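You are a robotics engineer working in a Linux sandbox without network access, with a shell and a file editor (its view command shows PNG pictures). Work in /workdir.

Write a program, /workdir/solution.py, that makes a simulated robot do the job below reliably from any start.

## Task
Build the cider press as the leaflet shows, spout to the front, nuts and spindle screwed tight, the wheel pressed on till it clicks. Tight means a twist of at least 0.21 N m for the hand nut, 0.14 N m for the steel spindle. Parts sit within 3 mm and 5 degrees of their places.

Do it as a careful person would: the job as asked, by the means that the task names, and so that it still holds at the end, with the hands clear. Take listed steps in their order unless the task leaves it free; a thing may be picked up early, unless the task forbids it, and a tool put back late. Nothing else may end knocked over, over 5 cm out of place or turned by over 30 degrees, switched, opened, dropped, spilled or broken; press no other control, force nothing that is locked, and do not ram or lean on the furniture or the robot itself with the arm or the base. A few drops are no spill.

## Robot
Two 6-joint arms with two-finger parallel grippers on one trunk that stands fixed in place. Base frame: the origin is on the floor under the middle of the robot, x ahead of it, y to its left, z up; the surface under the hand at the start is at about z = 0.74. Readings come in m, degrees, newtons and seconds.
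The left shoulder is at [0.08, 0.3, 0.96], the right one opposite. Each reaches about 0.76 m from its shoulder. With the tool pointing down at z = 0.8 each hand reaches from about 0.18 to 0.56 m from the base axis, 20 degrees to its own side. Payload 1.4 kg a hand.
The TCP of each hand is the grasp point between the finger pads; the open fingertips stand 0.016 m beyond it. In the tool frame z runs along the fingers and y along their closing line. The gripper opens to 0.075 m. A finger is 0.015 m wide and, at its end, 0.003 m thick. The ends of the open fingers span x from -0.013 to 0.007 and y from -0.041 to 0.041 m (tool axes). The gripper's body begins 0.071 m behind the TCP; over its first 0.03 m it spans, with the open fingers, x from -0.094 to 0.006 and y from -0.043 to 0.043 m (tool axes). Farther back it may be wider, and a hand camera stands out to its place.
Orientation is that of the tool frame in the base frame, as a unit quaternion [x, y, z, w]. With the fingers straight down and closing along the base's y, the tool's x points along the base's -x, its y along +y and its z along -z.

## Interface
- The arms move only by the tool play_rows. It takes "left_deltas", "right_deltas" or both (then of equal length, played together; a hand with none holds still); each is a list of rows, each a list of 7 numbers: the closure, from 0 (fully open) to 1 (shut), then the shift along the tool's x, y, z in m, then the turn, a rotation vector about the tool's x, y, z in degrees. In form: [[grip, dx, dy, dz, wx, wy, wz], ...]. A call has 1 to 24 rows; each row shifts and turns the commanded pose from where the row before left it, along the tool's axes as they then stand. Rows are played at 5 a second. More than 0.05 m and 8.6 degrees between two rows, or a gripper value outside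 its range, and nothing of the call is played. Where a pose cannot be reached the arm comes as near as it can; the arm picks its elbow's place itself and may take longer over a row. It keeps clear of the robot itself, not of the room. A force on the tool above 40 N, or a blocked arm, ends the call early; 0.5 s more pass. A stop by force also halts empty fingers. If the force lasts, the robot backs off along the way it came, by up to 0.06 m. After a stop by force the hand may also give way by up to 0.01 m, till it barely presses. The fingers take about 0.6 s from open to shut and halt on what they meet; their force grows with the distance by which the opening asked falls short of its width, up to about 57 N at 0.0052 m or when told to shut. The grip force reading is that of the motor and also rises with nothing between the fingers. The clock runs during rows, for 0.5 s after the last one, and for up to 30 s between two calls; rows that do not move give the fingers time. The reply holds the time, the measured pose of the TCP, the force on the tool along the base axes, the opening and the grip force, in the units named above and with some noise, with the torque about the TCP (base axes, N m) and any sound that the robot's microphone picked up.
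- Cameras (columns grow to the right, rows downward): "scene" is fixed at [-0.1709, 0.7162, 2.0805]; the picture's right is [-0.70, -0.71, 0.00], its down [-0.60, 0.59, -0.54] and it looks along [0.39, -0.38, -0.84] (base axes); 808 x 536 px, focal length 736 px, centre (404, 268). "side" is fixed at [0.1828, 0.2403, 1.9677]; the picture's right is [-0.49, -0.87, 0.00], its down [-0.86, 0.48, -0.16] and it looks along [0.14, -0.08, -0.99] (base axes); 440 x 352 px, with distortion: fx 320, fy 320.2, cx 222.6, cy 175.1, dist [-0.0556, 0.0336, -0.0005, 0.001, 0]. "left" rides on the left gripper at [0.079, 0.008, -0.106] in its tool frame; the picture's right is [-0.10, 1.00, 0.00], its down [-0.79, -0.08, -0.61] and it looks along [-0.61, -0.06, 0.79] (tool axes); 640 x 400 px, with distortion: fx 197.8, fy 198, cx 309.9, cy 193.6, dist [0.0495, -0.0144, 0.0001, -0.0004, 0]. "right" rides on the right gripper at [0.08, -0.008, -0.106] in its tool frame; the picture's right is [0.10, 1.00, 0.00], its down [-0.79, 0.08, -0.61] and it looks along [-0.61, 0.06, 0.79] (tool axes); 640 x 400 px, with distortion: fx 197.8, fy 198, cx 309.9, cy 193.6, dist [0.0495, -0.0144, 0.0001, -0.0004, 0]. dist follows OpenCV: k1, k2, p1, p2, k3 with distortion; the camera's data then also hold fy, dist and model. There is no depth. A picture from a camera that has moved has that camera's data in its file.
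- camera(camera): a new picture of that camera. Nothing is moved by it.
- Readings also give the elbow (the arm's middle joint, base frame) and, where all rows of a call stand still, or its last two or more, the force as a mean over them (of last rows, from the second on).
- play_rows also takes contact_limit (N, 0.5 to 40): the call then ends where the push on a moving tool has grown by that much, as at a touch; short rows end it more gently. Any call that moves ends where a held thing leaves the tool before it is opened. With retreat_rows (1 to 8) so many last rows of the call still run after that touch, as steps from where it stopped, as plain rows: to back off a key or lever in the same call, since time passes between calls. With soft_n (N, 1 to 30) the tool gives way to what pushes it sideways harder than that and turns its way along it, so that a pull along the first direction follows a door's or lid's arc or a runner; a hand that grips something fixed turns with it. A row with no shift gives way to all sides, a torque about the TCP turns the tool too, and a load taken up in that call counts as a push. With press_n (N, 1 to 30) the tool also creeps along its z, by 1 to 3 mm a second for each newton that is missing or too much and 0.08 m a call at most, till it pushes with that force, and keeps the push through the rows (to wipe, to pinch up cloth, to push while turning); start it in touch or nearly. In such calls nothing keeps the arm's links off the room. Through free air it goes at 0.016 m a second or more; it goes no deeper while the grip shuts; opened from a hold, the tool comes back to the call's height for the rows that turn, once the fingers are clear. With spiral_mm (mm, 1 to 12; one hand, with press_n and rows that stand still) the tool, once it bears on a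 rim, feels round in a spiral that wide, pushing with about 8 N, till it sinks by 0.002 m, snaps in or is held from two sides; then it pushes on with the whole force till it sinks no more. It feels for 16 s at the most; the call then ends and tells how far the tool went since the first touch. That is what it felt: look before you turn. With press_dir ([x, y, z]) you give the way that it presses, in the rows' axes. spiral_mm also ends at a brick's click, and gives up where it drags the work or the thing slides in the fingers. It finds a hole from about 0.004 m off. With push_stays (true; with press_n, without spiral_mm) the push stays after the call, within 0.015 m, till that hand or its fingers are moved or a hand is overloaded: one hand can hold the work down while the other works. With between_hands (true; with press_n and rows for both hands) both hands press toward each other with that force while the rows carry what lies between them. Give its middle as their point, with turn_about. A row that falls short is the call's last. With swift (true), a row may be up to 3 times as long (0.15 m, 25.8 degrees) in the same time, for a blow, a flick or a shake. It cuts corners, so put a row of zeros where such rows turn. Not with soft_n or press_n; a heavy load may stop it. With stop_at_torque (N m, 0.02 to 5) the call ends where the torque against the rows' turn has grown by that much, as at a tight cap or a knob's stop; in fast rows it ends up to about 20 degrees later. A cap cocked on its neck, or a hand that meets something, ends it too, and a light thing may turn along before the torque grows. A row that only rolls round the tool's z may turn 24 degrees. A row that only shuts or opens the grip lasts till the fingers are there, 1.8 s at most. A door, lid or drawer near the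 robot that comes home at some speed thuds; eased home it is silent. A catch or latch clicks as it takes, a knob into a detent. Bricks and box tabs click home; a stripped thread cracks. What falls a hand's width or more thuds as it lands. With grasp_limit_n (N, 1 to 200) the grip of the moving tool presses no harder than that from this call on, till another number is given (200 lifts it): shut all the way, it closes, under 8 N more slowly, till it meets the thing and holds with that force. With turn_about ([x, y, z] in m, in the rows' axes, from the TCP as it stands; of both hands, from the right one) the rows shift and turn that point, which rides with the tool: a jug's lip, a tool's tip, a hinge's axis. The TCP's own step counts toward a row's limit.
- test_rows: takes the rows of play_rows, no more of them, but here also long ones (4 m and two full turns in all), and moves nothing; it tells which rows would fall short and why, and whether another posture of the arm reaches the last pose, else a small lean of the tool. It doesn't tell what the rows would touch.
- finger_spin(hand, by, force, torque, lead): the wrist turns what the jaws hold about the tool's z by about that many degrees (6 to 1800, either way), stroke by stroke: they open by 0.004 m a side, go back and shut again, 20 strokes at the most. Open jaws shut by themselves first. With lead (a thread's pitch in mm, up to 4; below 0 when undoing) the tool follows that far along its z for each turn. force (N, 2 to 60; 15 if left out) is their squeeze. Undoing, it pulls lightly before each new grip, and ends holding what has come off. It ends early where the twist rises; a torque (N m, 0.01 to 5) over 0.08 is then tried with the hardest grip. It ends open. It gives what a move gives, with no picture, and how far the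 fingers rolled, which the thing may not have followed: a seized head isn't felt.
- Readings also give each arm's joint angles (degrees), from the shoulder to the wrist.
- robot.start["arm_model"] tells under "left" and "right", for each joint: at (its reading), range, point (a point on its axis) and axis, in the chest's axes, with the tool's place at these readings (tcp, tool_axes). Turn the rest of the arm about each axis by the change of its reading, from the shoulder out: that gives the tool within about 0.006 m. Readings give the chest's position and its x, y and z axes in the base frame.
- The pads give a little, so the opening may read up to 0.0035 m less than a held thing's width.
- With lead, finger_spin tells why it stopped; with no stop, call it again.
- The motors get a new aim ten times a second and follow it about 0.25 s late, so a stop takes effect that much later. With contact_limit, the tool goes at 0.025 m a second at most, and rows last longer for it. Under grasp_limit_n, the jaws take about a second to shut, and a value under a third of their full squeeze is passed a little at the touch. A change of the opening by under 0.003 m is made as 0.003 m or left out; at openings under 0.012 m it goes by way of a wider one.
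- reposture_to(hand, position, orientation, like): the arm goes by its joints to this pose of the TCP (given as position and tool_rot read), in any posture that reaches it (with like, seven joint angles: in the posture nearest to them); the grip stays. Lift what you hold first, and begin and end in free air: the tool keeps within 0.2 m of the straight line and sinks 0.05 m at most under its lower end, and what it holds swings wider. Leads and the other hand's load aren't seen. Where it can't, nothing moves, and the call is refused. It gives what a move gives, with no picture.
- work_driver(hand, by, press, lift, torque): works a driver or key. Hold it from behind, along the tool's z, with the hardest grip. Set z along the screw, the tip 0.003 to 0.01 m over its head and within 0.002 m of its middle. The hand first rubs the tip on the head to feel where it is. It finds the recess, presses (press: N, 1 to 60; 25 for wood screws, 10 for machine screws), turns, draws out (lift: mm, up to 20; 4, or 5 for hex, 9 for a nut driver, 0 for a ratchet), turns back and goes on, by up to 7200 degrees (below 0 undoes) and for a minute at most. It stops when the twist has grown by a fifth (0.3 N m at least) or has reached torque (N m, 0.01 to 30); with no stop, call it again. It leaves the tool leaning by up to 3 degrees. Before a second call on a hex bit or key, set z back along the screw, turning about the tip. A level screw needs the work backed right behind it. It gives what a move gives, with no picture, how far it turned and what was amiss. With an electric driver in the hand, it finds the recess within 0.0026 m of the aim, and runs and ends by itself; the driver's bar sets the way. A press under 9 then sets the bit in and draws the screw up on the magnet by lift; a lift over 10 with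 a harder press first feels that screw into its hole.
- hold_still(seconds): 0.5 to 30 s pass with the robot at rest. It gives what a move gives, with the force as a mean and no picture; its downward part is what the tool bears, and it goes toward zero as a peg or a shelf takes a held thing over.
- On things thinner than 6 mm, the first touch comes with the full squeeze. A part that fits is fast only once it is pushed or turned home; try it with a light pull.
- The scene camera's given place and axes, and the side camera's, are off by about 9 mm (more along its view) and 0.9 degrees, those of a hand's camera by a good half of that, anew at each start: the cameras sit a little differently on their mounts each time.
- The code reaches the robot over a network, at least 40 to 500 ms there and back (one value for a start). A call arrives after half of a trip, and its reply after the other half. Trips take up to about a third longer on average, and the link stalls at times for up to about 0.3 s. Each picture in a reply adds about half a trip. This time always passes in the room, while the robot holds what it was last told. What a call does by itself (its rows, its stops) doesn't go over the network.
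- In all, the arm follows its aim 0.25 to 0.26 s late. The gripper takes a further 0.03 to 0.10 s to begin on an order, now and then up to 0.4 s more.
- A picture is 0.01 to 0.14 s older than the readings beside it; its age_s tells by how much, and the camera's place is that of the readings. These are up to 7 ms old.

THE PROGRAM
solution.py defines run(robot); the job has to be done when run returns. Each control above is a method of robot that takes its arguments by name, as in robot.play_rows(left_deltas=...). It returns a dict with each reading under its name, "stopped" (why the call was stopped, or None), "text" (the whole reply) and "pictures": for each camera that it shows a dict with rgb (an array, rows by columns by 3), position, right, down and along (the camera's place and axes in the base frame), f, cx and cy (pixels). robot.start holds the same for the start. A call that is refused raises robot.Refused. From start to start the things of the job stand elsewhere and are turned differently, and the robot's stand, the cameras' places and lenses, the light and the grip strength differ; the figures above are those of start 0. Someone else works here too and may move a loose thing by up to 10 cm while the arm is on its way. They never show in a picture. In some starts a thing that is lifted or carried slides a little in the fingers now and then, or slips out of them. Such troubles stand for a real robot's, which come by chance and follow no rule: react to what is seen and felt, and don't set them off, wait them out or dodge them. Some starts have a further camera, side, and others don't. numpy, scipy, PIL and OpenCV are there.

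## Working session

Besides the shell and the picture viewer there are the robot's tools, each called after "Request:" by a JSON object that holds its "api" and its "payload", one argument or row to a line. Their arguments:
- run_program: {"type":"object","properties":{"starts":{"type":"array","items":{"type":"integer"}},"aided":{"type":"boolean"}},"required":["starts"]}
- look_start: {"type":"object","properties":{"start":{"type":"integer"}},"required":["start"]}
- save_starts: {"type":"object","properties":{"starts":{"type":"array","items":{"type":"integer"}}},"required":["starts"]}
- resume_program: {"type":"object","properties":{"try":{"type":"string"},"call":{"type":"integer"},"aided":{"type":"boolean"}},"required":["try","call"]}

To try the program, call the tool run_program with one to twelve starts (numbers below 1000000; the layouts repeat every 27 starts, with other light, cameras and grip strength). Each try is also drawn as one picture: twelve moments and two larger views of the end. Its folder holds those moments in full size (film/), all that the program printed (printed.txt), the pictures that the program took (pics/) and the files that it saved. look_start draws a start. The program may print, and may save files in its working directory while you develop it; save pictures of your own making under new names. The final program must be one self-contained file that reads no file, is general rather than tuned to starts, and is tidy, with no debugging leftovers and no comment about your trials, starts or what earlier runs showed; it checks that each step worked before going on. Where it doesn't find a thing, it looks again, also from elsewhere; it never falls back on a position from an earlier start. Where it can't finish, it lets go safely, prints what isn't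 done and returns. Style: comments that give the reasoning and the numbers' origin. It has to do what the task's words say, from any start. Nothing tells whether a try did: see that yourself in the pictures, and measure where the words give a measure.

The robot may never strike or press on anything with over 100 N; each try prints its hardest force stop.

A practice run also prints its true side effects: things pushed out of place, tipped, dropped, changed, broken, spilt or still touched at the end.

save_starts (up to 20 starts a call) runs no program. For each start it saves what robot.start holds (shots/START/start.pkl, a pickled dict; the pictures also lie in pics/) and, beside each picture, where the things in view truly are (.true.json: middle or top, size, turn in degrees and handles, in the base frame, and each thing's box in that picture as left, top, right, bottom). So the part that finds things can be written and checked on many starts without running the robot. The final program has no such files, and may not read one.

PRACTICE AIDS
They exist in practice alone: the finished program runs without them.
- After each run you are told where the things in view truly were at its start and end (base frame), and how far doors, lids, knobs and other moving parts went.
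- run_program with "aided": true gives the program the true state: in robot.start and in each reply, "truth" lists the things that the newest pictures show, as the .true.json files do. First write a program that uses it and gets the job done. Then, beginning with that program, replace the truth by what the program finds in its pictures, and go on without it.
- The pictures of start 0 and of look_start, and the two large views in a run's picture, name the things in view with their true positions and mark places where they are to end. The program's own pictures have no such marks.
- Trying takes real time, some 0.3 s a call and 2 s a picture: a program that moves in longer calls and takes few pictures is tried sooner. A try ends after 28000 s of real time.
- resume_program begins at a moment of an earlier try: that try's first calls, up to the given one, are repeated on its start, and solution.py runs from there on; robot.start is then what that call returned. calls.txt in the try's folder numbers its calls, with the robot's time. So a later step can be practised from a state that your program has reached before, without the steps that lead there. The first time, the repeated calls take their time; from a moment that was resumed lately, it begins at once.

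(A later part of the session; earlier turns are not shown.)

```bash
cd /workdir/dev; cat src/85_handling.py src/75_holds.py; grep -n "fit 12" -A45 ../runs/058_start434/log.txt | head -90 | cut -c1-200
```

```text
# --------------------------------------------------------------------------------------
# Taking parts and setting them into their seats.
# --------------------------------------------------------------------------------------

# The narrowest lead-ins take about a millimetre.
AIM = 0.0008


# A stretch of the way into a seat: the part's poses in the seat's frame, the height that a point of the part
# has to get under, and another point by which the part is guided already.
Stage = collections.namedtuple("Stage", "poses gate point pivot", defaults=(np.zeros(3), None))


class Seat:
    """A part's place on another thing, in mm.

    The two first meet when the part is `entry` over that place, and the last edge that can stop it is `lip` over it.
    From `free` over it the part is guided well enough to slide home by its weight.  There it can shift by `play`
    and lean by `sway` degrees.  A part that `spins` fits in any turn.
    """

    def __init__(self, kind, on, pose, entry, lip=16, free=0, play=0.4, sway=0.3, spins=False, thread=None):
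        self.kind, self.on, self.relative = kind, on, scaled(pose, MM)
        self.entry, self.free, self.play, self.sway = entry * MM, free * MM, play * MM, sway
        self.gate = (free + min(entry, lip)) / 2 * MM
        self.spins, self.thread = spins, thread
        self.turns = turn_z(np.arange(ROUND) * 360 / ROUND) if spins else kind.alike
        self.rise = self.entry - self.free + ABOVE
        # The part that is meant for it, and the turn in which that goes in.
        self.thing, self.turn = None, np.eye(4)
        self.done, self.failures, self.regrip = False, 0, False

    def pose(self, height=0.0):
        return moved(self.on.pose @ self.relative @ self.turn, height * UP)

    def site(self, arm, scene):
        grips, holds = holds_of(self.kind)
        firm = np.array([not grip.in_passing for grip in grips])
        site = Site(arm, self.kind, self.pose(self.free), self.rise, scene, firm, self.turns)
        if self.kind is WHEEL:
            # The robot stops where the wrist is wound up by 31 degrees.  At a lean of 50 that is enough for 33 N.
            site.cost += 0.4 * (1 + self.failures) * np.maximum(lean_of(holds @ turn_x(180)) - 50, 0)
        return site

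    def misfit(self, thing):
        """The step from the seat to the thing, in the turn in which it is nearest."""
        steps = to_step(inverse(self.pose() @ self.turns) @ thing.place())
        return steps[size(steps[:, 3:]).argmin()]

    def has(self, thing):
        """Whether a thing has passed the seat's mouth."""
        off = self.misfit(thing)
        return off[2] < self.gate and size(off[:2]) < 0.004 + self.play and size(off[3:5]) < 12

    def fits(self, thing):
        """Whether a thing is home, as far as a picture tells: to about 2 mm and 2.5 degrees.

        A stave is loose in its slot, so one that looks a little high again and again shows only a blurred picture's error.
        """
        off, doubt = self.misfit(thing), 0.0008 * min(self.failures, 2) * (self.kind is STAVE)
        return self.has(thing) and off[2] < 0.0022 + doubt and size(off[3:5]) < 2.5 + 1.5 * self.sway

    def stages(self, side):
        """The way in.  A long part leans, so that its end on this side goes first."""

        def at(height, lean=0.0, aside=0.0):
            return shift(side * aside, 0, height) @ turn_y(side * lean)

        mouth, home = self.entry, Stage([at(self.free)], self.gate)
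        if self.kind is STAVE:
            # The ends of a slot have no lead-in, so a stave goes in by one corner and then slides to that end.
            return [Stage([at(mouth - 0.001, 2.5, -0.002), at(mouth - 0.004, 2, 0.0007), at(self.free)], self.gate)]
        if self.kind is BEAM:
            # The wrist cannot aim both holes at once.  Each degree of lean sets them 2.1 mm off the middle's height.
            hole = np.array([side * ROD_Y * MM, 0, 0])
            return [Stage([at(mouth + 0.0043, 2.5), at(mouth - 0.0027, 2.5)], mouth - 0.0035, hole),
                    Stage([at(mouth - 0.0123, 2)], mouth - 0.0035, -hole, hole), home]
        if mouth - self.free < 0.01:
            return [Stage([at(mouth - 0.001), at(self.free)], self.gate)]
        # A part that is sent far beyond an edge on which it has caught only slides off or tips.
        return [Stage([at(mouth - 0.001), at(mouth - 0.008)], mouth - 0.0035), home]

    def offset(self, thing, point):
        """Where a point of a thing is, from its place in the seat."""
        return apply(inverse(self.pose()) @ thing.place(), point) - point


class Handler(Bench):
    seats = ()

    def next_seat(self):
        return next((seat for seat in self.seats if not seat.done), None)

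    def look_at_held(self, thing, slide=1.0):
        """See how a thing sits between the fingers, in which it may have slid."""
        self.world.loosen(thing, slide * SLIDE)
        self.look(thing.holder)
        if thing.holder.is_empty():
            raise Trouble(f"the {thing.kind.name} has slipped out of the fingers")

    def cross_check(self, thing):
        """Show a held thing to the other camera, since its own hardly tells its distance.  Returns whether it was seen."""
        other, shots, seen = self.world.other(thing.holder), [], False
        self.world.loosen(thing, 1.5 * SLIDE)
        if thing.kind is PAN:
            self.world.loosen_about_foot(thing, SPUN)
        for _ in range(2):
            shots.append(self.view(other, thing.middle(), 0.19 + 0.6 * thing.kind.shape.radius,
                                   [shot.joints for shot in shots], thing.holder.camera()[:3, 3]))
            if shots[-1] is None:
                break
            self.world.absorb(shots[-1])
            self.report("cross", thing, self.next_seat(), other)
            if seen := thing.points > 15 and thing.match > thing.least + 0.15:
                break
        self.park(other)
        self.look_at_held(thing, 0)
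        return seen

    def reach_for(self, thing, arm, grip, hold):
        """Bring the open fingers round a thing, looking on the way.  `hold` is the tool's pose in its frame."""

        def tool(back):
            return thing.place() @ hold @ shift(z=-back)

        if thing.holder is None:
            self.park(self.world.other(arm))
        self.go(arm, arm.joints_to(tool(STANDOFF)), grip.opening)
        if thing.holder is None and not thing.seated:
            self.world.loosen(thing.carrier(), NUDGED)
        for back in (STANDOFF, 0.02, 0):
            if back < STANDOFF:
                arm.follow(arm.line(tool(back)), 0.5)
                arm.settle(tool(back), 0.0012)
            self.look(arm)
            if not thing.confirmed() and thing.points > (20 if back == STANDOFF else 30):
                raise missing(thing)
        arm.settle(tool(0), AIM)
        arm.grip = grip

    def shut_on(self, thing, arm, force=200):
        arm.set_fingers(0, grasp_limit_n=force)
        if arm.is_empty() or not -0.0045 < arm.width - arm.grip.width < 0.0035:
            thing.lost = thing.holder is None
            raise Trouble(f"the fingers closed to {arm.width / MM:.0f} mm on the {thing.kind.name}")

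    def take(self, thing, site, hold):
        """Grip a thing in the given way, lift it, and see how it sits between the fingers."""
        arm, giver, kind = site.arm, thing.holder, thing.kind
        if giver is arm:
            return
        grips, holds = holds_of(kind)
        grip, turn = grips[hold], kind.alike[site.turn[hold]]
        self.reach_for(thing, arm, grip, turn @ holds[hold])
        self.shut_on(thing, arm)
        # The pads bring the gripped faces square to the closing line and to its middle.
        faces = inverse(arm.tool()) @ thing.place() @ turn @ grip.pose
        square = from_step(np.r_[0, 0, 0, np.degrees(np.cross(faces[:3, 1], [0, np.sign(faces[1, 1]), 0]))])
        faces = moved(square @ moved(faces, -faces[:3, 3]), faces[:3, 3] * [1, 0, 1])
        if giver is None:
            thing.origin = thing.pose, thing.on
        self.world.put(thing, faces @ inverse(turn @ grip.pose), GRIPPED, holder=arm)
        thing.seated = False
        if giver is None:
            arm.follow(arm.line(moved(arm.tool(), site.rise * UP)), 0.3, free=False)
        else:
            # The taker has to bear the weight before the giver opens.  Till then it may well count as blocked.
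            with contextlib.suppress(Trouble):
                arm.push([0])
            self.back_off(giver)
        # A stave's foot is hard to tell from the rack behind it.
        if kind is not STAVE:
            self.look_at_held(thing, 0)

    def back_off(self, arm):
        arm.set_fingers(arm.grip.opening)
        arm.follow(arm.line(arm.tool() @ shift(z=-STANDOFF)), 0.5)

    def turn_costs(self, thing, seat):
        """What it costs to seat a thing as it is held, for each turn in which it fits."""
        arm, tools = thing.holder, seat.pose(seat.free) @ seat.turns @ inverse(thing.pose)
        costs = effort(arm, thing.kind, tools, np.repeat(arm.grip, len(tools)), seat.pose(seat.free), seat.rise,
                       self.obstacles(arm), -0.2)
        if not np.isfinite(costs.min()):
            raise BadHold(f"the {thing.kind.name} cannot be brought to its place as it is held")
        return costs

    def carry_to(self, thing, seat):
        """Carry a held thing to above its seat, in the best of the turns in which it fits there."""
        arm = thing.holder
        self.park(self.world.other(arm))
        seat.turn = seat.turn @ seat.turns[self.turn_costs(thing, seat).argmin()]
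        self.go(arm, arm.joints_to(seat.pose(seat.free + seat.rise) @ inverse(thing.pose)))

    def hover(self, thing, seat, stage):
        """Bring a held thing to where the shoulder alone will lower it to a stage's first pose.  Returns whether it got there."""
        arm = thing.holder
        for attempt in range(6):
            point = apply(thing.pose, stage.point)
            tool = arm.raised(seat.pose() @ stage.poses[0] @ inverse(thing.pose), point, 0.0055)
            if not arm.settle(tool, AIM, point, 0.0022, lenience=1 + 0.12 * attempt):
                break
            if attempt and size(apply(tool, point) - apply(arm.tool(), point)) > 0.006:
                return False
            self.look_at_held(thing, 0)
        return True

    def enter(self, thing, seat, stages):
        """Lower a hovering thing through the stages, coaxing it where it catches.  Returns whether it went in."""
        arm, first = thing.holder, stages[0]
        start = arm.tool()
        for stage in stages:
            for pose in stage.poses:
                stop = seat.pose() @ pose @ inverse(thing.pose)
                if pose is first.poses[0]:
                    point = apply(thing.pose, first.point)
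                    stop = arm.raised(start, point, (apply(stop, point) - apply(start, point))[2])
                # A joint that is turned back at once overshoots, so the way goes on from where the thing has got to.
                if arm.tool()[2, 3] > stop[2, 3] - 0.002:
                    arm.follow(arm.line(stop, start), 0.08 + 2 * size((stop - start)[:3, 3]), free=False)
                start = stop
                self.report("down", thing, seat)
            if not self.has_passed(thing, seat, stage):
                if size(seat.offset(thing, stage.point)[:2]) > 0.008 + seat.play:
                    return False
                self.coax(thing, seat, stage)
                if not self.has_passed(thing, seat, stage):
                    return False
                start = arm.tool()
        # A stave that is let go on top of the ring falls into the basket, where no hand gets at it.
        if thing.kind is STAVE and not thing.confirmed():
            return (self.cross_check(thing) or thing.confirmed()) and seat.has(thing)
        return seat.has(thing)

    def look_at_seat(self, thing, seat):
        """See how a held thing stands in its seat.  Touching the pan may have shifted that."""
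        if seat.on.kind in (PAN, RING):
            self.world.loosen(self.world.all_of(PAN)[0], CREEP)
        self.look_at_held(thing, 0.5)
        self.report("look", thing, seat)

    def has_passed(self, thing, seat, stage):
        self.look_at_seat(thing, seat)
        off = seat.offset(thing, stage.point)
        return off[2] < stage.gate and size(off[:2]) < 0.004 + seat.play

    def coax(self, thing, seat, stage):
        """Rub a thing that has caught over its seat with a light push, most widely along the camera's line of sight."""
        arm, turns = thing.holder, np.linspace(0, 1, 21)[1:, None]
        spiral = turn_z(900 * turns[:, 0])[:, :3, 0] * np.minimum(np.minimum(2.5 * turns, 1), 8 * (1 - turns))
        pose = seat.pose() @ stage.poses[-1]
        pose = moved(pose, (apply(thing.place(), stage.point) - apply(pose, stage.point)) * UP)
        if stage.pivot is None:
            sight = (pose - arm.camera())[:3, 3]
            poses = moved(pose, apply(turn_z(np.degrees(np.arctan2(sight[1], sight[0]))), spiral * (0.0035, 0.002, 0)))
        else:
            poses = pose @ shift(*stage.pivot) @ turn_z(1.3 * spiral[:, 0]) @ shift(*-stage.pivot)
        arm.follow(arm.joints_to(moved(poses, -0.003 * turns * UP) @ inverse(thing.pose)), 0.05, free=False, press=1.5)
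        arm.push([0.7])

    def insert(self, thing, seat):
        """Get a held thing into its seat.  Where that fails, lift it, look at it from two sides and aim anew."""
        arm = thing.holder
        for attempt in range(5):
            self.look_at_held(thing)
            if attempt or thing.kind in (NUT, SPINDLE, WHEEL) or not thing.confirmed():
                self.cross_check(thing)
            self.turn_costs(thing, seat)
            # The far end goes first, where the wrist's give takes it anyway, unless that overstretches the arm.
            far = np.copysign(1, (thing.place() - arm.links()[3])[:3, 3] @ seat.pose()[:3, 0])
            stages = seat.stages(min((far, -far), key=lambda side: 0.6 * (side != far) + strain(
                arm.joints_to(seat.pose(0.006) @ seat.stages(side)[0].poses[0] @ inverse(thing.pose)))))
            there = self.hover(thing, seat, stages[0])
            self.report("hover", thing, seat)
            if there and self.enter(thing, seat, stages):
                return
            rise = seat.entry + 0.008 - seat.offset(thing, stages[0].point)[2]
            arm.follow(arm.line(moved(arm.tool(), max(rise, 0.004 if there else 0.015) * UP)), 0.15, free=False)
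            arm.pin()
        raise BadHold(f"the {thing.kind.name} did not go into its seat")

    def off_axis(self, pose):
        return (pose - self.base.pose)[:3, 3] * [1, 1, 0]

    def centre(self, thing, seat):
        """Bring a held thing onto the axis of the press, within the play of its seat, just short of resting there."""
        arm = thing.holder
        for attempt in range(5):
            off = seat.misfit(thing)
            if size(self.off_axis(thing.place())) < 0.0007 + 0.00015 * attempt and off[2] < seat.free + 0.002:
                return
            home = thing.place() @ inverse(from_step(off))
            goal = moved(home, seat.free * UP - self.off_axis(home))
            arm.settle(goal @ inverse(thing.pose), 0.0005, thing.pose[:3, 3], 0.0015, 2, free=False)
            self.look_at_seat(thing, seat)

    def press_home(self, thing, seat):
        """Push ever harder till a click is heard.  Push fits take up to 25 N, and the joints' friction about 5.

        A push ends within its call, since the robot takes itself for blocked where a call ends with one.
        Where this hold cannot push hard enough, the thing is left in its seat to be taken with another.
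        """
        arm, joints, stopped = thing.holder, thing.holder.joints, False
        for force in (15, 21, 26, 31, 36):
            try:
                arm.push([*np.linspace(0, force, 11)[1:], force, force, *np.linspace(force, 0, 10)], joints)
            except Trouble:
                if arm.is_empty() or not seat.has(thing):
                    raise
                stopped = True
            self.report("press %d" % force, thing, None)
            if any(sound in arm.sounds for sound in ("snap", "click")):
                return
            if stopped:
                break
        self.world.put(thing, thing.place(), ASKEW, on=seat.on)
        self.back_off(arm)
        self.look(arm)
        raise Trouble(f"the {thing.kind.name} did not click")

    def check_not_perched(self, stave, seat, shot):
        """A stave that stands on top of the ring has half its outline in common with one in the slot."""
        pose, allowed = seat.pose(seat.entry), np.diag(np.array([0.004, 0.004, 0.002, 4, 4, 4]) ** 2)
        match = Match(shot.picture, [(STAVE.shape, pose)] + self.world.scene([stave]) + shot.aim(), 0, allowed, self.rng)
        if match.points > 20 and match.share > max(stave.match + 0.15, 0.77):
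            self.world.put(stave, pose @ from_step(match.step), ASKEW)
            raise Trouble("the stave stands on top of the ring")

    def let_go(self, thing, seat):
        """Open the hand, draw it back, and see that the thing sits as it should."""
        arm = thing.holder
        # Like turns cannot be told apart, so the part's frame may as well be that of its seat.
        seat.turn = seat.turn @ turn_z(yaw_of(inverse(seat.pose()) @ thing.place())) if seat.spins else np.eye(4)
        self.world.put(thing, seat.pose(), ASKEW, on=seat.on)
        self.back_off(arm)
        for shot in itertools.chain([self.look(arm)], itertools.islice(self.views_of(thing.middle(), 0.25, []), 3)):
            self.report("left", thing, seat, arm)
            if thing.kind is STAVE:
                self.check_not_perched(thing, seat, shot)
            if thing.confirmed() and seat.fits(thing):
                play, twist = seat.play + 0.0002, 90 if seat.spins else 1.5
                self.world.tie(thing, seat.on, seat.misfit(thing), (play, play, 0.0005, seat.sway, seat.sway, twist))
                thing.seated = True
                return
            self.world.loosen(thing, ASKEW)
        raise Trouble(f"the {thing.kind.name} sits askew") if thing.confirmed() else missing(thing)
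# --------------------------------------------------------------------------------------
# Choosing how to hold a part.  Upright the tool reaches only 0.49 m, so it has to lean, and it
# can lean only about the closing line.  A hold must suit both ends of the part's way.
# --------------------------------------------------------------------------------------

# A hand comes in along its fingers from this far.
STANDOFF = 0.04
# A part is carried to this far above where it meets its seat.
ABOVE = 0.012
# Above this cost a way is cramped enough to be worth setting the part down for another hold.
AWKWARD = 7.0


@functools.cache
def holds_of(kind):
    """Every way to hold a kind of part: the grip of each, and the tool's pose in the part's frame."""
    turns = (turn_y(np.arange(0, 360, 3))[:, None] @ turn_z(np.array([0, 180]))).reshape(-1, 4, 4)
    return np.repeat(kind.grips, len(turns)), np.concatenate([grip.pose @ turns @ shift(z=-grip.depth) for grip in kind.grips])


def lean_cost(tools):
    """The more a tool leans, the longer is the lever of a downward push on its soft wrist."""
    return 0.3 * (lean_of(tools @ turn_x(180)) / 45) ** 2


def effort(arm, kind, tools, grips, pose, rise, scene, enough=0.15):
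    """Cost of each tool pose at a part that has this pose: coming in, backing off, shutting, and lifting by `rise`."""
    cost = lean_cost(tools) + [grip.cost / 2 for grip in grips]
    hardest, least = np.zeros(len(tools)), np.full(len(tools), np.inf)
    for back, up, shut in ((0, 0, False), (0, 0, True), (STANDOFF, 0, False), (0, rise, True),
                           (STANDOFF / 2, 0, False), (0, rise / 2, True)):
        left = np.flatnonzero(np.isfinite(hardest) & (least > enough))
        if not len(left):
            break
        joints = arm.joints_to(moved(tools[left] @ shift(z=-back), up * UP))
        # Beyond a droop of about 0.06 m, friction no longer helps enough to keep the robot from taking itself for blocked.
        burden = droop(arm.hand, joints, kind.mass * shut, apply(pose, kind.shape.middle)) / 0.055
        hardest[left] = np.maximum(hardest[left], strain(joints) + burden ** 6)
        for grip in set(grips[left]):
            own = np.isfinite(hardest[left]) & (grips[left] == grip)
            if own.any():
                room = clearance(arm, joints[own], grip.width if shut else grip.opening,
                                 scene + [(kind.shape, pose)] * (not shut))
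                least[left[own]] = np.minimum(least[left[own]], room)
    cramped = 2 * np.maximum(1.6 - least, 0) ** 2 + 12 * np.maximum(0.6 - least, 0)
    return np.where(least > enough, cost + hardest + cramped, np.inf)


class Site:
    """A pose at which an arm takes or leaves a part, with the cost and the part's best turn for each hold."""

    def __init__(self, arm, kind, pose, rise, scene, chosen=None, turns=None):
        grips, holds = holds_of(kind)
        self.arm, self.pose, self.rise = arm, pose, rise
        tools = (pose @ (kind.alike if turns is None else turns))[:, None] @ holds
        # The calibration shifts the joints by a few degrees at most, so the plain model can sort out the rest.
        plain = joints_for(arm.hand, tools)
        worth = ((plain > LOW - 2) & (plain < HIGH + 2)).all(-1) & (plain[..., 2] > STRAIGHT + 0.1)
        turn, hold = np.nonzero(worth if chosen is None else worth & chosen)
        self.costs = np.full(worth.shape, np.inf)
        self.costs[turn, hold] = effort(arm, kind, tools[turn, hold], grips[hold], pose, rise, scene)
        self.cost, self.turn = self.costs.min(0), self.costs.argmin(0)


class InHand:
    """Stands in for the site at which to take a part that is held already."""

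    def __init__(self, thing):
        self.arm, (grips, holds) = thing.holder, holds_of(thing.kind)
        steps = to_step((thing.pose @ thing.kind.alike[:, None] @ holds).reshape(-1, 4, 4))
        off = (size(steps[:, :3]) + 0.002 * size(steps[:, 3:])).reshape(-1, len(holds)).min(0) + (grips != self.arm.grip)
        self.cost = np.where(off == off.min(), 0, np.inf)
593:-- fit 12 beam call 1084 t 1985.0
594-    direct beam inf 1084  F [ 0.8 -0.6  0.9] w74.6   
595-    by_hand 8.1 1084  F [ 0.8 -0.6  0.9] w74.6   
596-    take beam left grip 0 tilt 6 at [0.41 0.08 0.75] None
597-  #1087 l cam 1.1mm 0.21° (0.2s) bas86/81 rin30/94
598-  #1089 l cam 0.4mm 0.15° (0.2s) bas85/83 rin22/88 pan32/167
599-  #1092 l cam 0.5mm 0.15° (0.2s) bas80/76 sta33/63
600-  #1095 l cam 2.0mm 0.34° (0.2s) bas87/83 bea*93/127 rin24/91
601-  #1099 l cam 1.3mm 0.39° (0.2s) bas97/91 bea*96/128 rin16/31
602-    take beam right grip 6 tilt 145 at [ 0.33 -0.01  0.98] None
603-  #1102 r cam 0.4mm 0.19° (0.1s) bas95/94 bea*94/175
604-  #1104 r cam 0.1mm 0.10° (0.2s) bas96/95 bea*90/123
605-  #1108 r cam 0.2mm 0.05° (0.2s) bas98/77 sta40/10 bea*87/77 rin35/14
606-  #1116 r cam 0.8mm 0.32° (0.2s) bas89/106 bea*90/52
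607-!! call 1121 play_rows heard None stopped stopped in row 13 (right hand): the arm was blocked; the commanded pose is now the measured one
608-While fitting the beam: the right arm was stopped: stopped in row 13 (right hand): the arm was blocked; the commanded pose is now the measured one.
609-== snap t1122 call 1122 t 2050.4
610-!! call 1126 play_rows heard None stopped stopped in row 10 (right hand): the arm was blocked; the commanded pose is now the measured one
611-While fitting the beam: the right arm was stopped: stopped in row 10 (right hand): the arm was blocked; the commanded pose is now the measured one.
612-== snap t1127 call 1127 t 2058.9
613-!! call 1131 play_rows heard None stopped stopped in row 10 (right hand): the arm was blocked; the commanded pose is now the measured one
614-While fitting the beam: the right arm was stopped: stopped in row 10 (right hand): the arm was blocked; the commanded pose is now the measured one.
615-== snap t1132 call 1132 t 2067.4
616-!! call 1136 play_rows heard None stopped stopped in row 10 (right hand): the arm was blocked; the commanded pose is now the measured one
617-While fitting the beam: the right arm was stopped: stopped in row 10 (right hand): the arm was blocked; the commanded pose is now the measured one.
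618-== snap t1137 call 1137 t 2075.9
619-!! call 1141 play_rows heard None stopped stopped in row 10 (right hand): the arm was blocked; the commanded pose is now the measured one
620-While fitting the beam: the right arm was stopped: stopped in row 10 (right hand): the arm was blocked; the commanded pose is now the measured one.
621-== snap t1142 call 1142 t 2084.4
622-!! call 1146 play_rows heard None stopped stopped in row 11 (right hand): the arm was blocked; the commanded pose is now the measured one
623-While fitting the beam: the right arm was stopped: stopped in row 11 (right hand): the arm was blocked; the commanded pose is now the measured one.
624-== snap t1147 call 1147 t 2093.2
625:-- fit 12 beam call 1151 t 2100.3
626-    direct beam 6.4 1151  F [-0.1 -0.1 -0.1] w45.9   
627-    take beam right grip 6 tilt 112 at [0.56 0.08 1.  ] None
628-!! call 1153 play_rows heard None stopped stopped in row 15 (right hand): the arm was blocked; the commanded pose is now the measured one
629-While fitting the beam: the right arm was stopped: stopped in row 15 (right hand): the arm was blocked; the commanded pose is now the measured one.
630-== snap t1154 call 1154 t 2107.0
631-!! call 1158 play_rows heard None stopped stopped in row 10 (right hand): the arm was blocked; the commanded pose is now the measured one
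632-While fitting the beam: the right arm was stopped: stopped in row 10 (right hand): the arm was blocked; the commanded pose is now the measured one.
633-== snap t1159 call 1159 t 2115.5
634-!! call 1163 play_rows heard None stopped stopped in row 10 (right hand): the arm was blocked; the commanded pose is now the measured one
635-While fitting the beam: the right arm was stopped: stopped in row 10 (right hand): the arm was blocked; the commanded pose is now the measured one.
636-== snap t1164 call 1164 t 2123.9
637-!! call 1168 play_rows heard None stopped stopped in row 10 (right hand): the arm was blocked; the commanded pose is now the measured one
638-While fitting the beam: the right arm was stopped: stopped in row 10 (right hand): the arm was blocked; the commanded pose is now the measured one.
639-== snap t1169 call 1169 t 2132.4
640-!! call 1173 play_rows heard None stopped stopped in row 10 (right hand): the arm was blocked; the commanded pose is now the measured one
641-While fitting the beam: the right arm was stopped: stopped in row 10 (right hand): the arm was blocked; the commanded pose is now the measured one.
642-Traceback (most recent call last):
643-  File "/workdir/dev/full.py", line 38, in go_on
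644-    try: b.build();print('BUILT')
645-         ~~~~~~~^^
646-  File "/workdir/dev/sol.py", line 2864, in build
647-    self.recover()
648-    ~~~~~~~~~~~~^^
649-  File "/workdir/dev/full.py", line 16, in recover
650-    snap(b,'t%04d'%b.arms[0].robot.n);_recover(b)
651-                                      ~~~~~~~~^^^
652-  File "/workdir/dev/sol.py", line 2847, in recover
653-    self.get_clear(arm)
654-    ~~~~~~~~~~~~~~^^^^^
655-  File "/workdir/dev/sol.py", line 1848, in get_clear
656-    arm.follow(arm.line(arm.tool(joints[room.argmax()])), 0.2, free=False)
657-    ~~~~~~~~~~^^^^^^^^^^^^^^^^^^^^^^^^^^^^^^^^^^^^^^^^^^^^^^^^^^^^^^^^^^^^
658-  File "/workdir/dev/devrun.py", line 119, in follow
659-    try: return _follow(self,stops,*a,**k)
660-                ~~~~~~~^^^^^^^^^^^^^^^^^^^
661-  File "/workdir/dev/sol.py", line 1003, in follow
662-    self.play([*commands[call], self.rest(path[call[-1]], press)])
663-    ~~~~~~~~~^^^^^^^^^^^^^^^^^^^^^^^^^^^^^^^^^^^^^^^^^^^^^^^^^^^^^
664-  File "/workdir/dev/sol.py", line 938, in play
665-    raise Trouble(f"the {self.hand} arm was stopped: {reply['stopped']}")
666-sol.Trouble: the right arm was stopped: stopped in row 10 (right hand): the arm was blocked; the commanded pose is now the measured one
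667-== snap t1174 call 1174 t 2140.9
668-!! call 1178 play_rows heard None stopped stopped in row 11 (right hand): the arm was blocked; the commanded pose is now the measured one
669-== snap t1179 call 1179 t 2149.9
670-!! call 1183 play_rows heard None stopped stopped in row 10 (right hand): the arm was blocked; the commanded pose is now the measured one
```

```bash
cd /workdir/dev; grep -H "^    spindle\|^    cup" ../runs/05[18]_*/log.txt ../runs/048_*/log.txt | cut -c1-120; for r in 435 447; do echo == $r; grep -n "spindle" ../runs/058_start$r/log.txt | head -24 | cut -c1-170; done; cat full.py; sed -n 1,60p devrun.py; sed -n 1,140p src/65_search.py
```

```text
../runs/051_start406/log.txt:    cup 0.93 71  F [-0.4  0.1 -0.5] w75.0   
../runs/051_start406/log.txt:    spindle 0.80 71  F [-0.4  0.1 -0.5] w75.0   
../runs/051_start409/log.txt:    cup 0.84 70  F [ 0.4  0.1 -0.4] w75.1   
../runs/051_start409/log.txt:    spindle 0.68 70  F [ 0.4  0.1 -0.4] w75.1   
../runs/051_start412/log.txt:    cup 0.91 67  F [-0.5 -0.2  0.1] w75.1   
../runs/051_start412/log.txt:    spindle 0.83 67  F [-0.5 -0.2  0.1] w75.1   
../runs/051_start413/log.txt:    cup 0.87 69  F [-0.2  0.3 -0.6] w74.9   
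../runs/051_start413/log.txt:    spindle 0.67 69  F [-0.2  0.3 -0.6] w74.9   
../runs/051_start415/log.txt:    cup 0.84 73  F [ 0.2 -0.9  0.3] w74.9   
../runs/051_start415/log.txt:    spindle 0.76 73  F [ 0.2 -0.9  0.3] w74.9   
../runs/051_start417/log.txt:    cup 0.85 70  F [0.1 0.1 0. ] w75.0   
../runs/051_start417/log.txt:    spindle 0.76 70  F [0.1 0.1 0. ] w75.0   
../runs/051_start419/log.txt:    cup 0.88 69  F [ 0.3 -0.5  0.3] w75.0   
../runs/051_start419/log.txt:    spindle 0.83 69  F [ 0.3 -0.5  0.3] w75.0   
../runs/051_start421/log.txt:    cup 0.87 71  F [ 0.7  0.2 -1.3] w74.9   
../runs/051_start421/log.txt:    spindle 0.72 71  F [ 0.7  0.2 -1.3] w74.9   
../runs/051_start422/log.txt:    cup 0.87 72  F [ 0.2 -0.3 -0.4] w75.0   
../runs/051_start422/log.txt:    spindle 0.75 72  F [ 0.2 -0.3 -0.4] w75.0   
../runs/051_start423/log.txt:    cup 0.80 72  F [ 0.4 -0.5  0.6] w75.0   
../runs/051_start423/log.txt:    spindle 0.66 72  F [ 0.4 -0.5  0.6] w75.0   
../runs/051_start424/log.txt:    cup 0.93 73  F [-0.8 -0.5  0.1] w75.0   
../runs/051_start424/log.txt:    spindle 0.65 73  F [-0.8 -0.5  0.1] w75.0   
../runs/051_start426/log.txt:    cup 0.89 70  F [-0.1 -0.2  1. ] w75.1   
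../runs/051_start426/log.txt:    spindle 0.72 70  F [-0.1 -0.2  1. ] w75.1   
../runs/058_start427/log.txt:    cup 0.87 70  F [ 0.1  0.3 -0.3] w75.1   
../runs/058_start427/log.txt:    spindle 0.65 70  F [ 0.1  0.3 -0.3] w75.1   
../runs/058_start428/log.txt:    cup 0.92 72  F [-0.1 -0.5  0.3] w74.9   
../runs/058_start428/log.txt:    spindle 0.68 72  F [-0.1 -0.5  0.3] w74.9   
../runs/058_start430/log.txt:    cup 0.85 71  F [ 0.1 -0.4 -0.1] w74.9   
../runs/058_start430/log.txt:    spindle 0.70 71  F [ 0.1 -0.4 -0.1] w74.9   
../runs/058_start432/log.txt:    cup 0.88 77  F [-0.3  1.4 -0.7] w74.9   
../runs/058_start432/log.txt:    spindle 0.61 77  F [-0.3  1.4 -0.7] w74.9   
../runs/058_start433/log.txt:    cup 0.93 71  F [0.1 0.2 0.8] w75.0   
../runs/058_start433/log.txt:    spindle 0.79 71  F [0.1 0.2 0.8] w75.0   
../runs/058_start434/log.txt:    cup 0.85 70  F [ 0.6  0.1 -0.7] w74.9   
../runs/058_start434/log.txt:    spindle 0.65 70  F [ 0.6  0.1 -0.7] w74.9   
../runs/058_start435/log.txt:    cup 0.93 71  F [-0.2  0.3  0.2] w75.0   
../runs/058_start435/log.txt:    spindle 0.59 71  F [-0.2  0.3  0.2] w75.0   
../runs/058_start437/log.txt:    cup 0.88 73  F [0.6 0.6 0.5] w75.0   
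../runs/058_start437/log.txt:    spindle 0.76 73  F [0.6 0.6 0.5] w75.0   
../runs/058_start441/log.txt:    cup 0.91 70  F [ 0.4 -0.5  0.1] w75.0   
../runs/058_start441/log.txt:    spindle 0.78 70  F [ 0.4 -0.5  0.1] w75.0   
../runs/058_start445/log.txt:    cup 0.87 71  F [-0.2 -0.5  0.2] w75.0   
../runs/058_start445/log.txt:    spindle 0.62 71  F [-0.2 -0.5  0.2] w75.0   
../runs/058_start447/log.txt:    cup 0.82 71  F [0.2 0.3 0.6] w74.9   
../runs/058_start447/log.txt:    spindle 0.66 71  F [0.2 0.3 0.6] w74.9   
../runs/058_start450/log.txt:    cup 0.81 72  F [-0.4  0.3 -0.9] w74.9   
../runs/058_start450/log.txt:    spindle 0.69 72  F [-0.4  0.3 -0.9] w74.9   
../runs/048_start378/log.txt:    cup 0.94 74  F [-0.2  0.3 -0.7] w74.9   
../runs/048_start378/log.txt:    spindle 0.76 74  F [-0.2  0.3 -0.7] w74.9   
../runs/048_start380/log.txt:    cup 0.86 70  F [1.  0.3 0.9] w75.1   
../runs/048_start380/log.txt:    spindle 0.78 70  F [1.  0.3 0.9] w75.1   
../runs/048_start381/log.txt:    cup 0.89 73  F [-0.1  0.6  0.6] w75.0   
../runs/048_start381/log.txt:    spindle 0.70 73  F [-0.1  0.6  0.6] w75.0   
../runs/048_start383/log.txt:    cup 0.80 73  F [ 1.1  0.  -0.1] w74.9   
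../runs/048_start383/log.txt:    spindle 0.68 73  F [ 1.1  0.  -0.1] w74.9   
../runs/048_start384/log.txt:    cup 0.90 70  F [ 0.6 -0.4  0.4] w75.0   
../runs/048_start384/log.txt:    spindle 0.80 70  F [ 0.6 -0.4  0.4] w75.0   
../runs/048_start387/log.txt:    cup 0.91 70  F [ 0.  -0.4  0.2] w74.9   
../runs/048_start387/log.txt:    spindle 0.76 70  F [ 0.  -0.4  0.2] w74.9   
../runs/048_start389/log.txt:    cup 0.93 71  F [-0.3  0.3 -0.4] w75.0   
../runs/048_start389/log.txt:    spindle 0.69 71  F [-0.3  0.3 -0.4] w75.0   
../runs/048_start391/log.txt:    cup 0.87 71  F [ 0.4 -0.2  0.2] w74.9   
../runs/048_start391/log.txt:    spindle 0.83 71  F [ 0.4 -0.2  0.2] w74.9   
../runs/048_start393/log.txt:    cup 0.89 72  F [0.6 0.5 0.8] w74.9   
../runs/048_start393/log.txt:    spindle 0.76 72  F [0.6 0.5 0.8] w74.9   
../runs/048_start398/log.txt:    cup 0.94 71  F [ 0.5 -0.7  0.5] w75.1   
../runs/048_start398/log.txt:    spindle 0.53 71  F [ 0.5 -0.7  0.5] w75.1   
../runs/048_start402/log.txt:    cup 0.93 72  F [ 0.6 -0.6  0.8] w75.0   
../runs/048_start402/log.txt:    spindle 0.65 72  F [ 0.6 -0.6  0.8] w75.0   
../runs/048_start404/log.txt:    cup 0.94 72  F [ 0.6 -0.4  0.3] w75.1   
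../runs/048_start404/log.txt:    spindle 0.80 72  F [ 0.6 -0.4  0.3] w75.1   
== 435
71:    spindle 0.59 71  F [-0.2  0.3  0.2] w75.0   
92:survey base[489  59] rack[ 369 -224] beam[306  50] hoop[ 554 -169] ring[593 308] ram[ 567 -431] wheel[550 568] cup[ 358 -429] nut[331 231] nut[300 512] pan[381 379] sp
102:    find spindle [0.71 0.41 0.75] tilt 85 False False 102  F [2.9 0.7 1.1] w75.0 m44/143  
106:    find spindle [0.7  0.33 0.75] tilt 92 False True 112  F [ 2.  -0.3 -0.4] w75.0 m71/87  
695:-- fit 15 spindle call 1227 t 2331.0
696:    direct spindle inf 1227  F [-1.6  0.3  0.4] w45.8   
706:    find spindle [0.72 0.27 0.76] tilt 98 False False 1258  F [-0.6 -0.6 -0.1] w75.0 m44/127  
710:    find spindle [0.71 0.36 0.75] tilt 86 False False 1268  F [-1.4 -0.1 -0.4] w75.0 m51/131  
716:    find spindle [0.71 0.32 0.75] tilt 97 False False 1285  F [-2.2 -0.5 -1. ] w75.0 m57/136  
718:    find spindle [0.71 0.35 0.75] tilt 84 False False 1289  F [ 2.9  1.4 -0.6] w75.0 m25/100  
732:    find spindle [ 0.41 -0.38  0.75] tilt 78 False False 1331  F [0.1 0.2 0.5] w75.0 m44/59  
735:    find spindle [ 0.4  -0.19  0.78] tilt 73 False False 1339  F [ 0.1  0.8 -1. ] w75.0 m17/98  
736:While fitting the spindle: the spindle was not found.
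738:-- fit 15 spindle call 1343 t 2573.7
739:    direct spindle 18.2 1343  F [-0.  -0.1  0. ] w75.0   
741:    take spindle left grip 3 tilt 11 at [0.58 0.32 0.75] None
743:While fitting the spindle: the spindle is not where it was.
750:    find spindle [0.47 0.22 0.75] tilt 74 False False 1372  F [ 1.2 -0.1 -1. ] w74.8 m45/99  
754:    find spindle [0.71 0.34 0.75] tilt 86 False True 1382  F [ 1.4  0.3 -0.7] w74.8 m62/107  
755:-- fit 15 spindle call 1382 t 2659.1
756:    direct spindle inf 1382  F [ 1.4  0.3 -0.7] w74.8   
757:While fitting the spindle: the spindle is out of reach.
759:-- fit 15 spindle call 1387 t 2672.2
760:    direct spindle inf 1387  F [ 0.6 -0.6 -0.5] w74.8   
== 447
71:    spindle 0.66 71  F [0.2 0.3 0.6] w74.9   
92:survey base[492  54] rack[ 361 -274] beam[332  26] hoop[ 661 -190] ring[575 379] ram[ 601 -379] wheel[405 557] cup[ 360 -433] nut[333 209] nut[312 483] pan[384 375] sp
694:-- fit 15 spindle call 1277 t 2830.4
695:    direct spindle inf 1277  F [ 0.6  0.8 -0.4] w45.8   
704:    find spindle [0.68 0.45 0.75] tilt 90 False True 1304  F [ 0.6  1.  -0.1] w74.9 m63/79  
705:    find spindle [0.49 0.21 0.75] tilt 70 False True 1304  F [ 0.6  1.  -0.1] w74.9 m63/79  
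706:    direct spindle inf 1304  F [ 0.6  1.  -0.1] w74.9   
707:While fitting the spindle: the spindle is out of reach.
709:-- fit 15 spindle call 1309 t 2917.8
710:    direct spindle inf 1309  F [-0.9 -0.7 -1.1] w74.9   
711:While fitting the spindle: the spindle is out of reach.
713:-- fit 15 spindle call 1313 t 2928.7
714:    direct spindle inf 1313  F [ 0.  -0.1 -0.3] w74.9   
715:While fitting the spindle: the spindle is out of reach.
717:-- fit 15 spindle call 1317 t 2940.1
718:    direct spindle inf 1317  F [-0.3 -0.7 -0.2] w74.9   
719:While fitting the spindle: the spindle is out of reach.
737:sol.NoWay: the spindle is out of reach
738:RESULT done 15 failures [(12, 'beam', 1), (15, 'spindle', 12)] time 3376 wait 2840 robot 2949 calls 1319
"""Dev harness round the whole job: snapshots after every seat, truth beside the estimates."""
from devrun import *
NAMES={'pan':'juice pan','ring':'slotted ring','stave':'oak stave','hoop':'top hoop','ram':'wooden ram','beam':'cross beam','nut':'hand nut','spindle':'steel spindle'}
def near_truth(b,thing):
    rb=b.arms[0].robot;T=[t for t in (rb.last or {}).get('truth',[]) if t['name']==NAMES.get(thing.kind.name)]
    if not T: return None
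    t=min(T,key=lambda t:size(np.array(t['centre'])-thing.middle()));return np.round(np.array(t['centre'])*1e3).astype(int).tolist(),t.get('yaw')
_fit=Builder.fit
def fit(b,seat):
    rb=b.arms[0].robot;k=b.seats.index(seat);print('-- fit',k,seat.kind.name,'call',rb.n,'t',rb.t,flush=True)
    _fit(b,seat)
    print('++ done',k,seat.kind.name,'fails',seat.failures,'at',mm(to_step(inverse(b.base.pose)@seat.thing.pose)),'truth',near_truth(b,seat.thing));snap(b,'s%02d'%k)
Builder.fit=fit
_recover=Builder.recover
def recover(b):
    snap(b,'t%04d'%b.arms[0].robot.n);_recover(b)
Builder.recover=recover
_take=Handler.take
def take(b,thing,site,hold):
    grips,holds=holds_of(thing.kind);print('    take',thing.kind.name,site.arm.hand,'grip',hold//240,'tilt %.0f'%lean_of(thing.place()@holds[hold]@turn_x(180)),'at',thing.middle().round(3),near_truth(b,thing));_take(b,thing,site,hold)
Handler.take=take
EARLY=(PAN,RING,STAVE,HOOP,RAM);LIMIT=[8500,9999];T0=time.time()
_next=Builder.next_seat
def next_seat(b):
    seat=_next(b)
    if seat and sys._getframe(1).f_code.co_name=='build':
        if time.time()-T0>LIMIT[0]: raise RuntimeError('dev time limit')
        if time.time()-T0>LIMIT[1] and seat.kind in EARLY and not any(a.held for a in b.arms) and sys._getframe(1).f_locals.get('troubled'): raise RuntimeError('dev skip')
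    return seat
Builder.next_seat=next_seat
def go_on(b,rb,f=None):
    t=time.time()
    try:
        if f: f(b)
        if not b.seats:
            b.survey();b.seats=b.plan()
            print('survey',' '.join('%s%s'%(x.kind.name,'?'*bool(x.lost))+str((x.middle()[:2]*1e3).round().astype(int)) for x in b.world.things if x.kind is not STAVE));snap(b,'survey')
        try: b.build();print('BUILT')
        except Exception:
            raise
            traceback.print_exc(file=sys.stdout);print('SKIP to the beam from',b.seats.index(_next(b)),[(k,s.failures) for k,s in enumerate(b.seats) if s.failures])
            b.leave();b.seats=[s for s in b.seats if s.done or s.kind not in EARLY]
            for x in b.world.things:
                if x.kind in EARLY: x.lost=False;x.misses=-999
            Builder.look_for_strays=lambda b:[b.find(x) for x in b.world.things if x.lost and x.holder is None and x.kind not in EARLY]
            b.build();print('LATE BUILT')
    except Exception: traceback.print_exc(file=sys.stdout)
    try: b.leave()
    except Exception: traceback.print_exc(file=sys.stdout)
    print('RESULT done',sum(s.done for s in getattr(b,'seats',[])),'failures',[(k,s.kind.name,s.failures) for k,s in enumerate(getattr(b,'seats',[])) if s.failures],'time %.0f wait %.0f robot %.0f calls %d'%(time.time()-t,rb.wait,rb.t,rb.n))
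def logged(do):
    """all prints go to log.txt; only troubles and the result are printed"""
    import resource
    with open('log.txt','w',buffering=1) as f,contextlib.redirect_stdout(f): do()
    L=open('log.txt').read().splitlines();out=[]
    for l in L:
        if l.startswith(('While','!!','RESULT','BUILT','Given','LATE','SKIP')) or 'Error' in l:
            l=l.replace('While fitting the ','').replace('stopped None','').replace('play_rows ','')[:110]
            if not out or out[-1]!=l: out.append(l)
    print(' | '.join(out[:5]+['...']+out[-3:] if len(out)>9 else out),'rss',resource.getrusage(0).ru_maxrss//1024)
def whole(robot):
    rb=Proxy(robot);logged(lambda:go_on(Builder(rb),rb))
def resume(robot,run,name,f=None):
    rb=Proxy(robot);b=restore(rb,run,name);b.world.rng=b.rng;logged(lambda:go_on(b,rb,f))
"""Development harness: counts calls, saves states for offline replay and for resume_program."""
import sys,time,pickle,copyreg,os,glob,traceback
sys.path.insert(0,'/workdir');sys.path.insert(0,'/workdir/dev')
import numpy as np,cv2
np.set_printoptions(precision=2,suppress=True,linewidth=200)
import sol
from sol import *
Thing.on=None
def wrap(angle,period=360.0): return (angle+period/2)%period-period/2
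KINDS={k.name:k for k in vars(sol).values() if isinstance(k,Kind)}
def kind_named(n): return KINDS[n]
copyreg.pickle(Kind,lambda k:(kind_named,(k.name,)))
_si=Shape.__init__
Shape.__init__=lambda s,solids:_si(s,[(c if c.ndim==3 else c.reshape(2,-1,3),a,b) for c,a,b in solids])
copyreg.pickle(Shape,lambda s:(Shape,(s.solids,)))
class Proxy:
    def __init__(s,robot): s.robot=robot;s.n=0;s.start=robot.start;s.Refused=robot.Refused;s.truth={};s.t=0;s.wait=0;s.last=None
    def __getattr__(s,name):
        if name.startswith('__'): raise AttributeError(name)
        def call(**kw):
            t=time.time();s.n+=1;r=getattr(s.robot,name)(**kw);s.wait+=time.time()-t;s.t=r.get('t',s.t)
            if name=='camera': s.last=r
            if r.get('heard') or r.get('stopped'): print('!! call',s.n,name,'heard',r.get('heard'),'stopped',r.get('stopped'))
            return r
        return call
    def __reduce__(s): return (int,(s.n,))
def save(obj,name):
    with open(name,'wb') as f: pickle.dump(obj,f)
def strip(arm_list):
    for a in arm_list: a.reply={k:v for k,v in a.reply.items() if k!='pictures'}
VERBOSE=[1]
_absorb=World.absorb
def absorb(self,shot,*a,**k):
    rb=shot.arm.robot
    if isinstance(rb,Proxy):
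        if not hasattr(shot,'n'): shot.n=rb.n;shot.truth=(rb.last or {}).get('truth')
        strip(self.arms);os.makedirs('st',exist_ok=True);rgb=shot.picture.rgb;shot.picture.rgb=None
        if not os.path.exists('st/%04d.pkl'%shot.n): save((self,shot),'st/%04d.pkl'%shot.n)
        shot.picture.rgb=rgb
    t=time.process_time();cam=shot.arm.camera(shot.joints);r=_absorb(self,shot,*a,**k)
    if VERBOSE[0]:
        d=to_step(inverse(cam)@shot.picture.pose)
        print('  #%s %s cam %.1fmm %.2f° (%.1fs)'%(getattr(shot,'n','?'),shot.arm.hand[0],size(d[:3])*1e3,size(d[3:]),time.process_time()-t),' '.join('%s%s%d/%d'%(x.kind.name[:3],'*' if x.holder else '',x.match*100,x.points) for x in self.things if x.points>7 and (VERBOSE[0]>1 or x.holder or not x.confirmed() or x.kind is BASE)))
    return r
World.absorb=absorb
_shot=Shot.__init__
def shot_init(self,arm,other):
    _shot(self,arm,other)
    if isinstance(arm.robot,Proxy): self.n=arm.robot.n;self.truth=(arm.robot.last or {}).get('truth')
Shot.__init__=shot_init
def rundir(run): return sorted(glob.glob(f'/workdir/runs/{run}')or glob.glob(f'/workdir/runs/{run}*'))[-1] if not run.startswith('/') else run
def picfile(run,n):
    run=rundir(run)
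    fs=sorted((f for f in glob.glob(f'{run}/pics/*.png') if not os.path.basename(f).startswith('000')),key=lambda f:int(os.path.basename(f).split('_')[0]))
    cs=[int(l.split()[0]) for l in open(f'{run}/calls.txt') if l.split()[-1]=='camera']
    st=[int(os.path.basename(f)[:4]) for f in sorted(glob.glob(f'{run}/st/*.pkl'))]
    if n not in cs or st[-1]!=cs[-1]: cs=st
    return fs[cs.index(n)-len(cs)]
def load(run,n):
    """(world, shot) as they were before picture n was absorbed"""
# --------------------------------------------------------------------------------------
# Finding things anywhere on the table, from pictures laid out as if seen from above.
# --------------------------------------------------------------------------------------

CELL = 0.003
# A chart reaches this far beyond where things are sought: half the beam and its surroundings.
RIM = 0.165


def pattern(shape, rest):
    """Points to know a lying shape by: on its upper edges (with their directions), within it, and beside it."""
    corners = apply(rest, shape.corners)
    x, y = np.meshgrid(*(np.arange(corners[:, k].min() - 0.012, corners[:, k].max() + 0.012, 0.0015) for k in (0, 1)),
                       indexing="ij")
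    above = shift(z=TABLE_Z + 4)
    rays = unit(np.stack([x, y, np.full(x.shape, -4.0)], -1).reshape(-1, 3))
    depth = first_hits(above, rays, [(shape, moved(rest, TABLE_Z * UP))])[0]
    height = np.maximum(4 + depth * rays[:, 2], 0).reshape(x.shape).astype(np.float32)
    top = cv2.dilate(height, np.ones((3, 3)))
    slope = [cv2.GaussianBlur(part, (0, 0), 1) for part in np.gradient(height)]
    brink = (top - height > 0.0035) & (np.hypot(*slope) > 0.0005)
    beside = (cv2.dilate(height, np.ones((13, 13))) > 0.002) & (cv2.dilate(height, np.ones((7, 7))) < 0.002)
    rng = np.random.default_rng(0)

    def some(mask, count, *columns):
        return rng.permutation(np.stack([column[mask] for column in columns], 1))[:count]

    within = rng.permutation(apply(rest, shape.cloud))[:20]
    return (some(brink, 130, x, y, top, np.degrees(np.arctan2(slope[1], slope[0]))),
            np.vstack([some(cv2.erode(height, np.ones((3, 3))) > 0.002, 40, x, y, height), within]),
            some(beside, 50, x, y, np.minimum(cv2.dilate(height, np.ones((13, 13))), 0.03) / 2))


def propped(shape, pose, scene):
    """A lying shape that pokes into other things, tipped up about its far end till it rests on them."""
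    points = apply(pose, shape.cloud)
    inside = gaps_to(points, scene, 0.001) < -0.001
    if inside.any():
        end = points[size(points - points[inside].mean(0)).argmax()]
        axis = unit(np.cross(points[inside].mean(0) - end, UP))
        for angle in range(2, 50, 2):
            tipping = shift(*end) @ from_step(np.r_[0, 0, 0, angle * axis]) @ shift(*-end)
            if gaps_to(apply(tipping, points), scene, 0.001).min() > -0.001:
                return tipping @ pose
    return pose


def overhanging(pose):
    """A lying spindle, tipped about its collar as it is when its thread hangs over the table's edge."""
    collar, axis = apply(pose, SPINDLE.grips[0].pose[:3, 3]), unit(np.cross(UP, pose[:3, 2]))
    return shift(*collar) @ from_step(np.r_[0, 0, 0, (66 - lean_of(pose)) * axis]) @ shift(*-collar) @ pose


class Chart:
    """A stretch of table as several pictures show it, at any height.  Known things are left blank."""

    def __init__(self, shots, known, middle, half):
        self.x, self.y = (np.arange(middle[k] - half[k] - RIM, middle[k] + half[k] + RIM, CELL) for k in (0, 1))
        self.shots, self.levels = shots, {}
        self.sources = [(shot.picture, shot.picture.uncovered(known + shot.aim())) for shot in shots]

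    def level(self, stuff, height):
        """At this height: how much each cell looks like the stuff, and the edges there as a doubled angle."""
        height = round(height / 0.005) * 0.005 if height < 0.035 else round(height / 0.015) * 0.015
        if (stuff, height) not in self.levels:
            sums, total = 0, 0.15
            x, y = np.meshgrid(self.x[::4], self.y[::4], indexing="ij")
            for picture, uncovered in self.sources:
                seen = apply(inverse(picture.pose), np.stack([x, y, np.full(x.shape, TABLE_Z + height)], -1))
                coarse = np.dstack([picture.pixels(seen), (0.3 / size(seen)) ** 3 * (seen[..., 2] > 0.05)])
                fine = cv2.warpAffine(coarse.astype(np.float32), np.eye(2, 3) * 4, (len(self.y), len(self.x)))
                weight = fine[..., 2] * picture.inside(fine[..., :2]) * picture.sample(fine[..., :2], uncovered)
                look = picture.sample(fine[..., :2], picture.likeness(stuff))
                along_x, along_y = (cv2.Sobel(look, -1, k, 1 - k) / 4 for k in (0, 1))
                square = along_x ** 2 + along_y ** 2
                edges = np.stack([along_x ** 2 - along_y ** 2, 2 * along_x * along_y]) / (square + 0.08)
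                sums = sums + weight * np.vstack([[square / (square + 0.15) if stuff == STEEL else look], edges])
                total = total + weight
            self.levels[stuff, height] = sums / total
        return self.levels[stuff, height]

    def scores(self, shape, rest, yaws):
        """For each yaw, how well a shape that lies in this way matches with its origin at each cell."""
        brink, within, beside = pattern(shape, rest)
        rim = int(RIM / CELL)
        for yaw in yaws:
            score = 0
            for points, share in ((brink, None), (within, 1), (beside, -1)):
                for point, (i, j) in zip(points, np.round(apply(turn_z(yaw), points[:, :3])[:, :2] / CELL).astype(int)):
                    layers = self.level(shape.stuff[0], point[2])[:, rim + i:i - rim, rim + j:j - rim]
                    if share is None:
                        angle = np.radians(2 * (point[3] + yaw))
                        score += layers[1] * float(np.cos(angle) / len(points))
                        score += layers[2] * float(np.sin(angle) / len(points))
                    else:
                        score += layers[0] * (share / len(points))
            yield score

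    def ranking(self, kind, rests, known):
        """Poses at which a kind of thing may lie, the best match first, off the places that known things take up."""
        rim = int(RIM / CELL)
        cells = np.stack(np.meshgrid(self.x, self.y, TABLE_Z, indexing="ij"), -1)[:, :, 0]
        props = gaps_to(cells.reshape(-1, 3) + 0.005 * UP, known, 0.01).reshape(cells.shape[:2]) < 0.01
        cells, sought, poses = cells[rim:-rim, rim:-rim], BOWL if kind is PAN else kind, []
        left, which = -np.inf, 0
        for rest in rests:
            period = 360 / sought.turns if rest[2, 2] > 0.99 else 360
            # From one yaw to the next the thing's far end moves by about three cells.
            count = 1 if period <= 360 / ROUND else int(np.ceil(period * kind.shape.radius / 0.5))
            yaws = np.arange(count) * period / count
            for yaw, score in zip(yaws, self.scores(sought.shape, rest, yaws)):
                poses.append(turn_z(yaw) @ rest)
                if kind is SPINDLE and rest is not kind.rests[0]:
                    # It can lean so steeply only with its collar on something.
                    i, j = np.round(apply(poses[-1], kind.grips[0].pose[:3, 3])[:2] / CELL).astype(int)
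                    score = score - ~props[rim + i:i - rim, rim + j:j - rim]
                left, which = np.maximum(left, score), np.where(score > left, len(poses) - 1, which)
        middles = cells + apply(np.array(poses), [kind.shape.middle])[which, 0] * [1, 1, 0]
        if kind is SPINDLE:
            # Any lines look like steel, as do those of the leaflet.  Beyond 0.65 m no hand could take it anyway.
            left -= np.min([size((middles - shoulder(hand)[:3, 3])[..., :2]) for hand in SIDE], 0) > 0.65
        for shape, pose in known:
            left -= (np.abs(apply(inverse(pose), middles) - shape.middle) < 0.7 * shape.half)[..., :2].all(-1) \
                * (size(middles - apply(pose, shape.middle)) < shape.radius + 0.03) * (shape is not BASE.shape)
        while True:
            cell = np.unravel_index(left.argmax(), left.shape)
            pose = poses[which[cell]]
            if kind is PAN:
                # The spout is too small a part of the pan to be matched with the rest.
                yaws = np.arange(0, 360, 3)
                pose = turn_z(yaws[np.argmax([spout[cell] for spout in self.scores(SPOUT.shape, kind.rests[0], yaws)])])
            pose = moved(pose, cells[cell])
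            yield propped(kind.shape, pose, known) if kind is SPINDLE else pose
            left = left - (size(middles - middles[cell]) < 0.012 + 0.1 * kind.shape.radius)

    def try_out(self, kind, pose, known, rng):
        """Fit a guess to the edges in the nearest pictures: the share of its outline that they bear out, and the pose."""
        middle = apply(pose, kind.shape.middle)
        carry = carry_step(inverse(pose) @ shift(*middle)) * spread_of(pose)
        cov, error, borne, points = carry @ carry.T, 25 * FIT_ERROR, 0, 20
```

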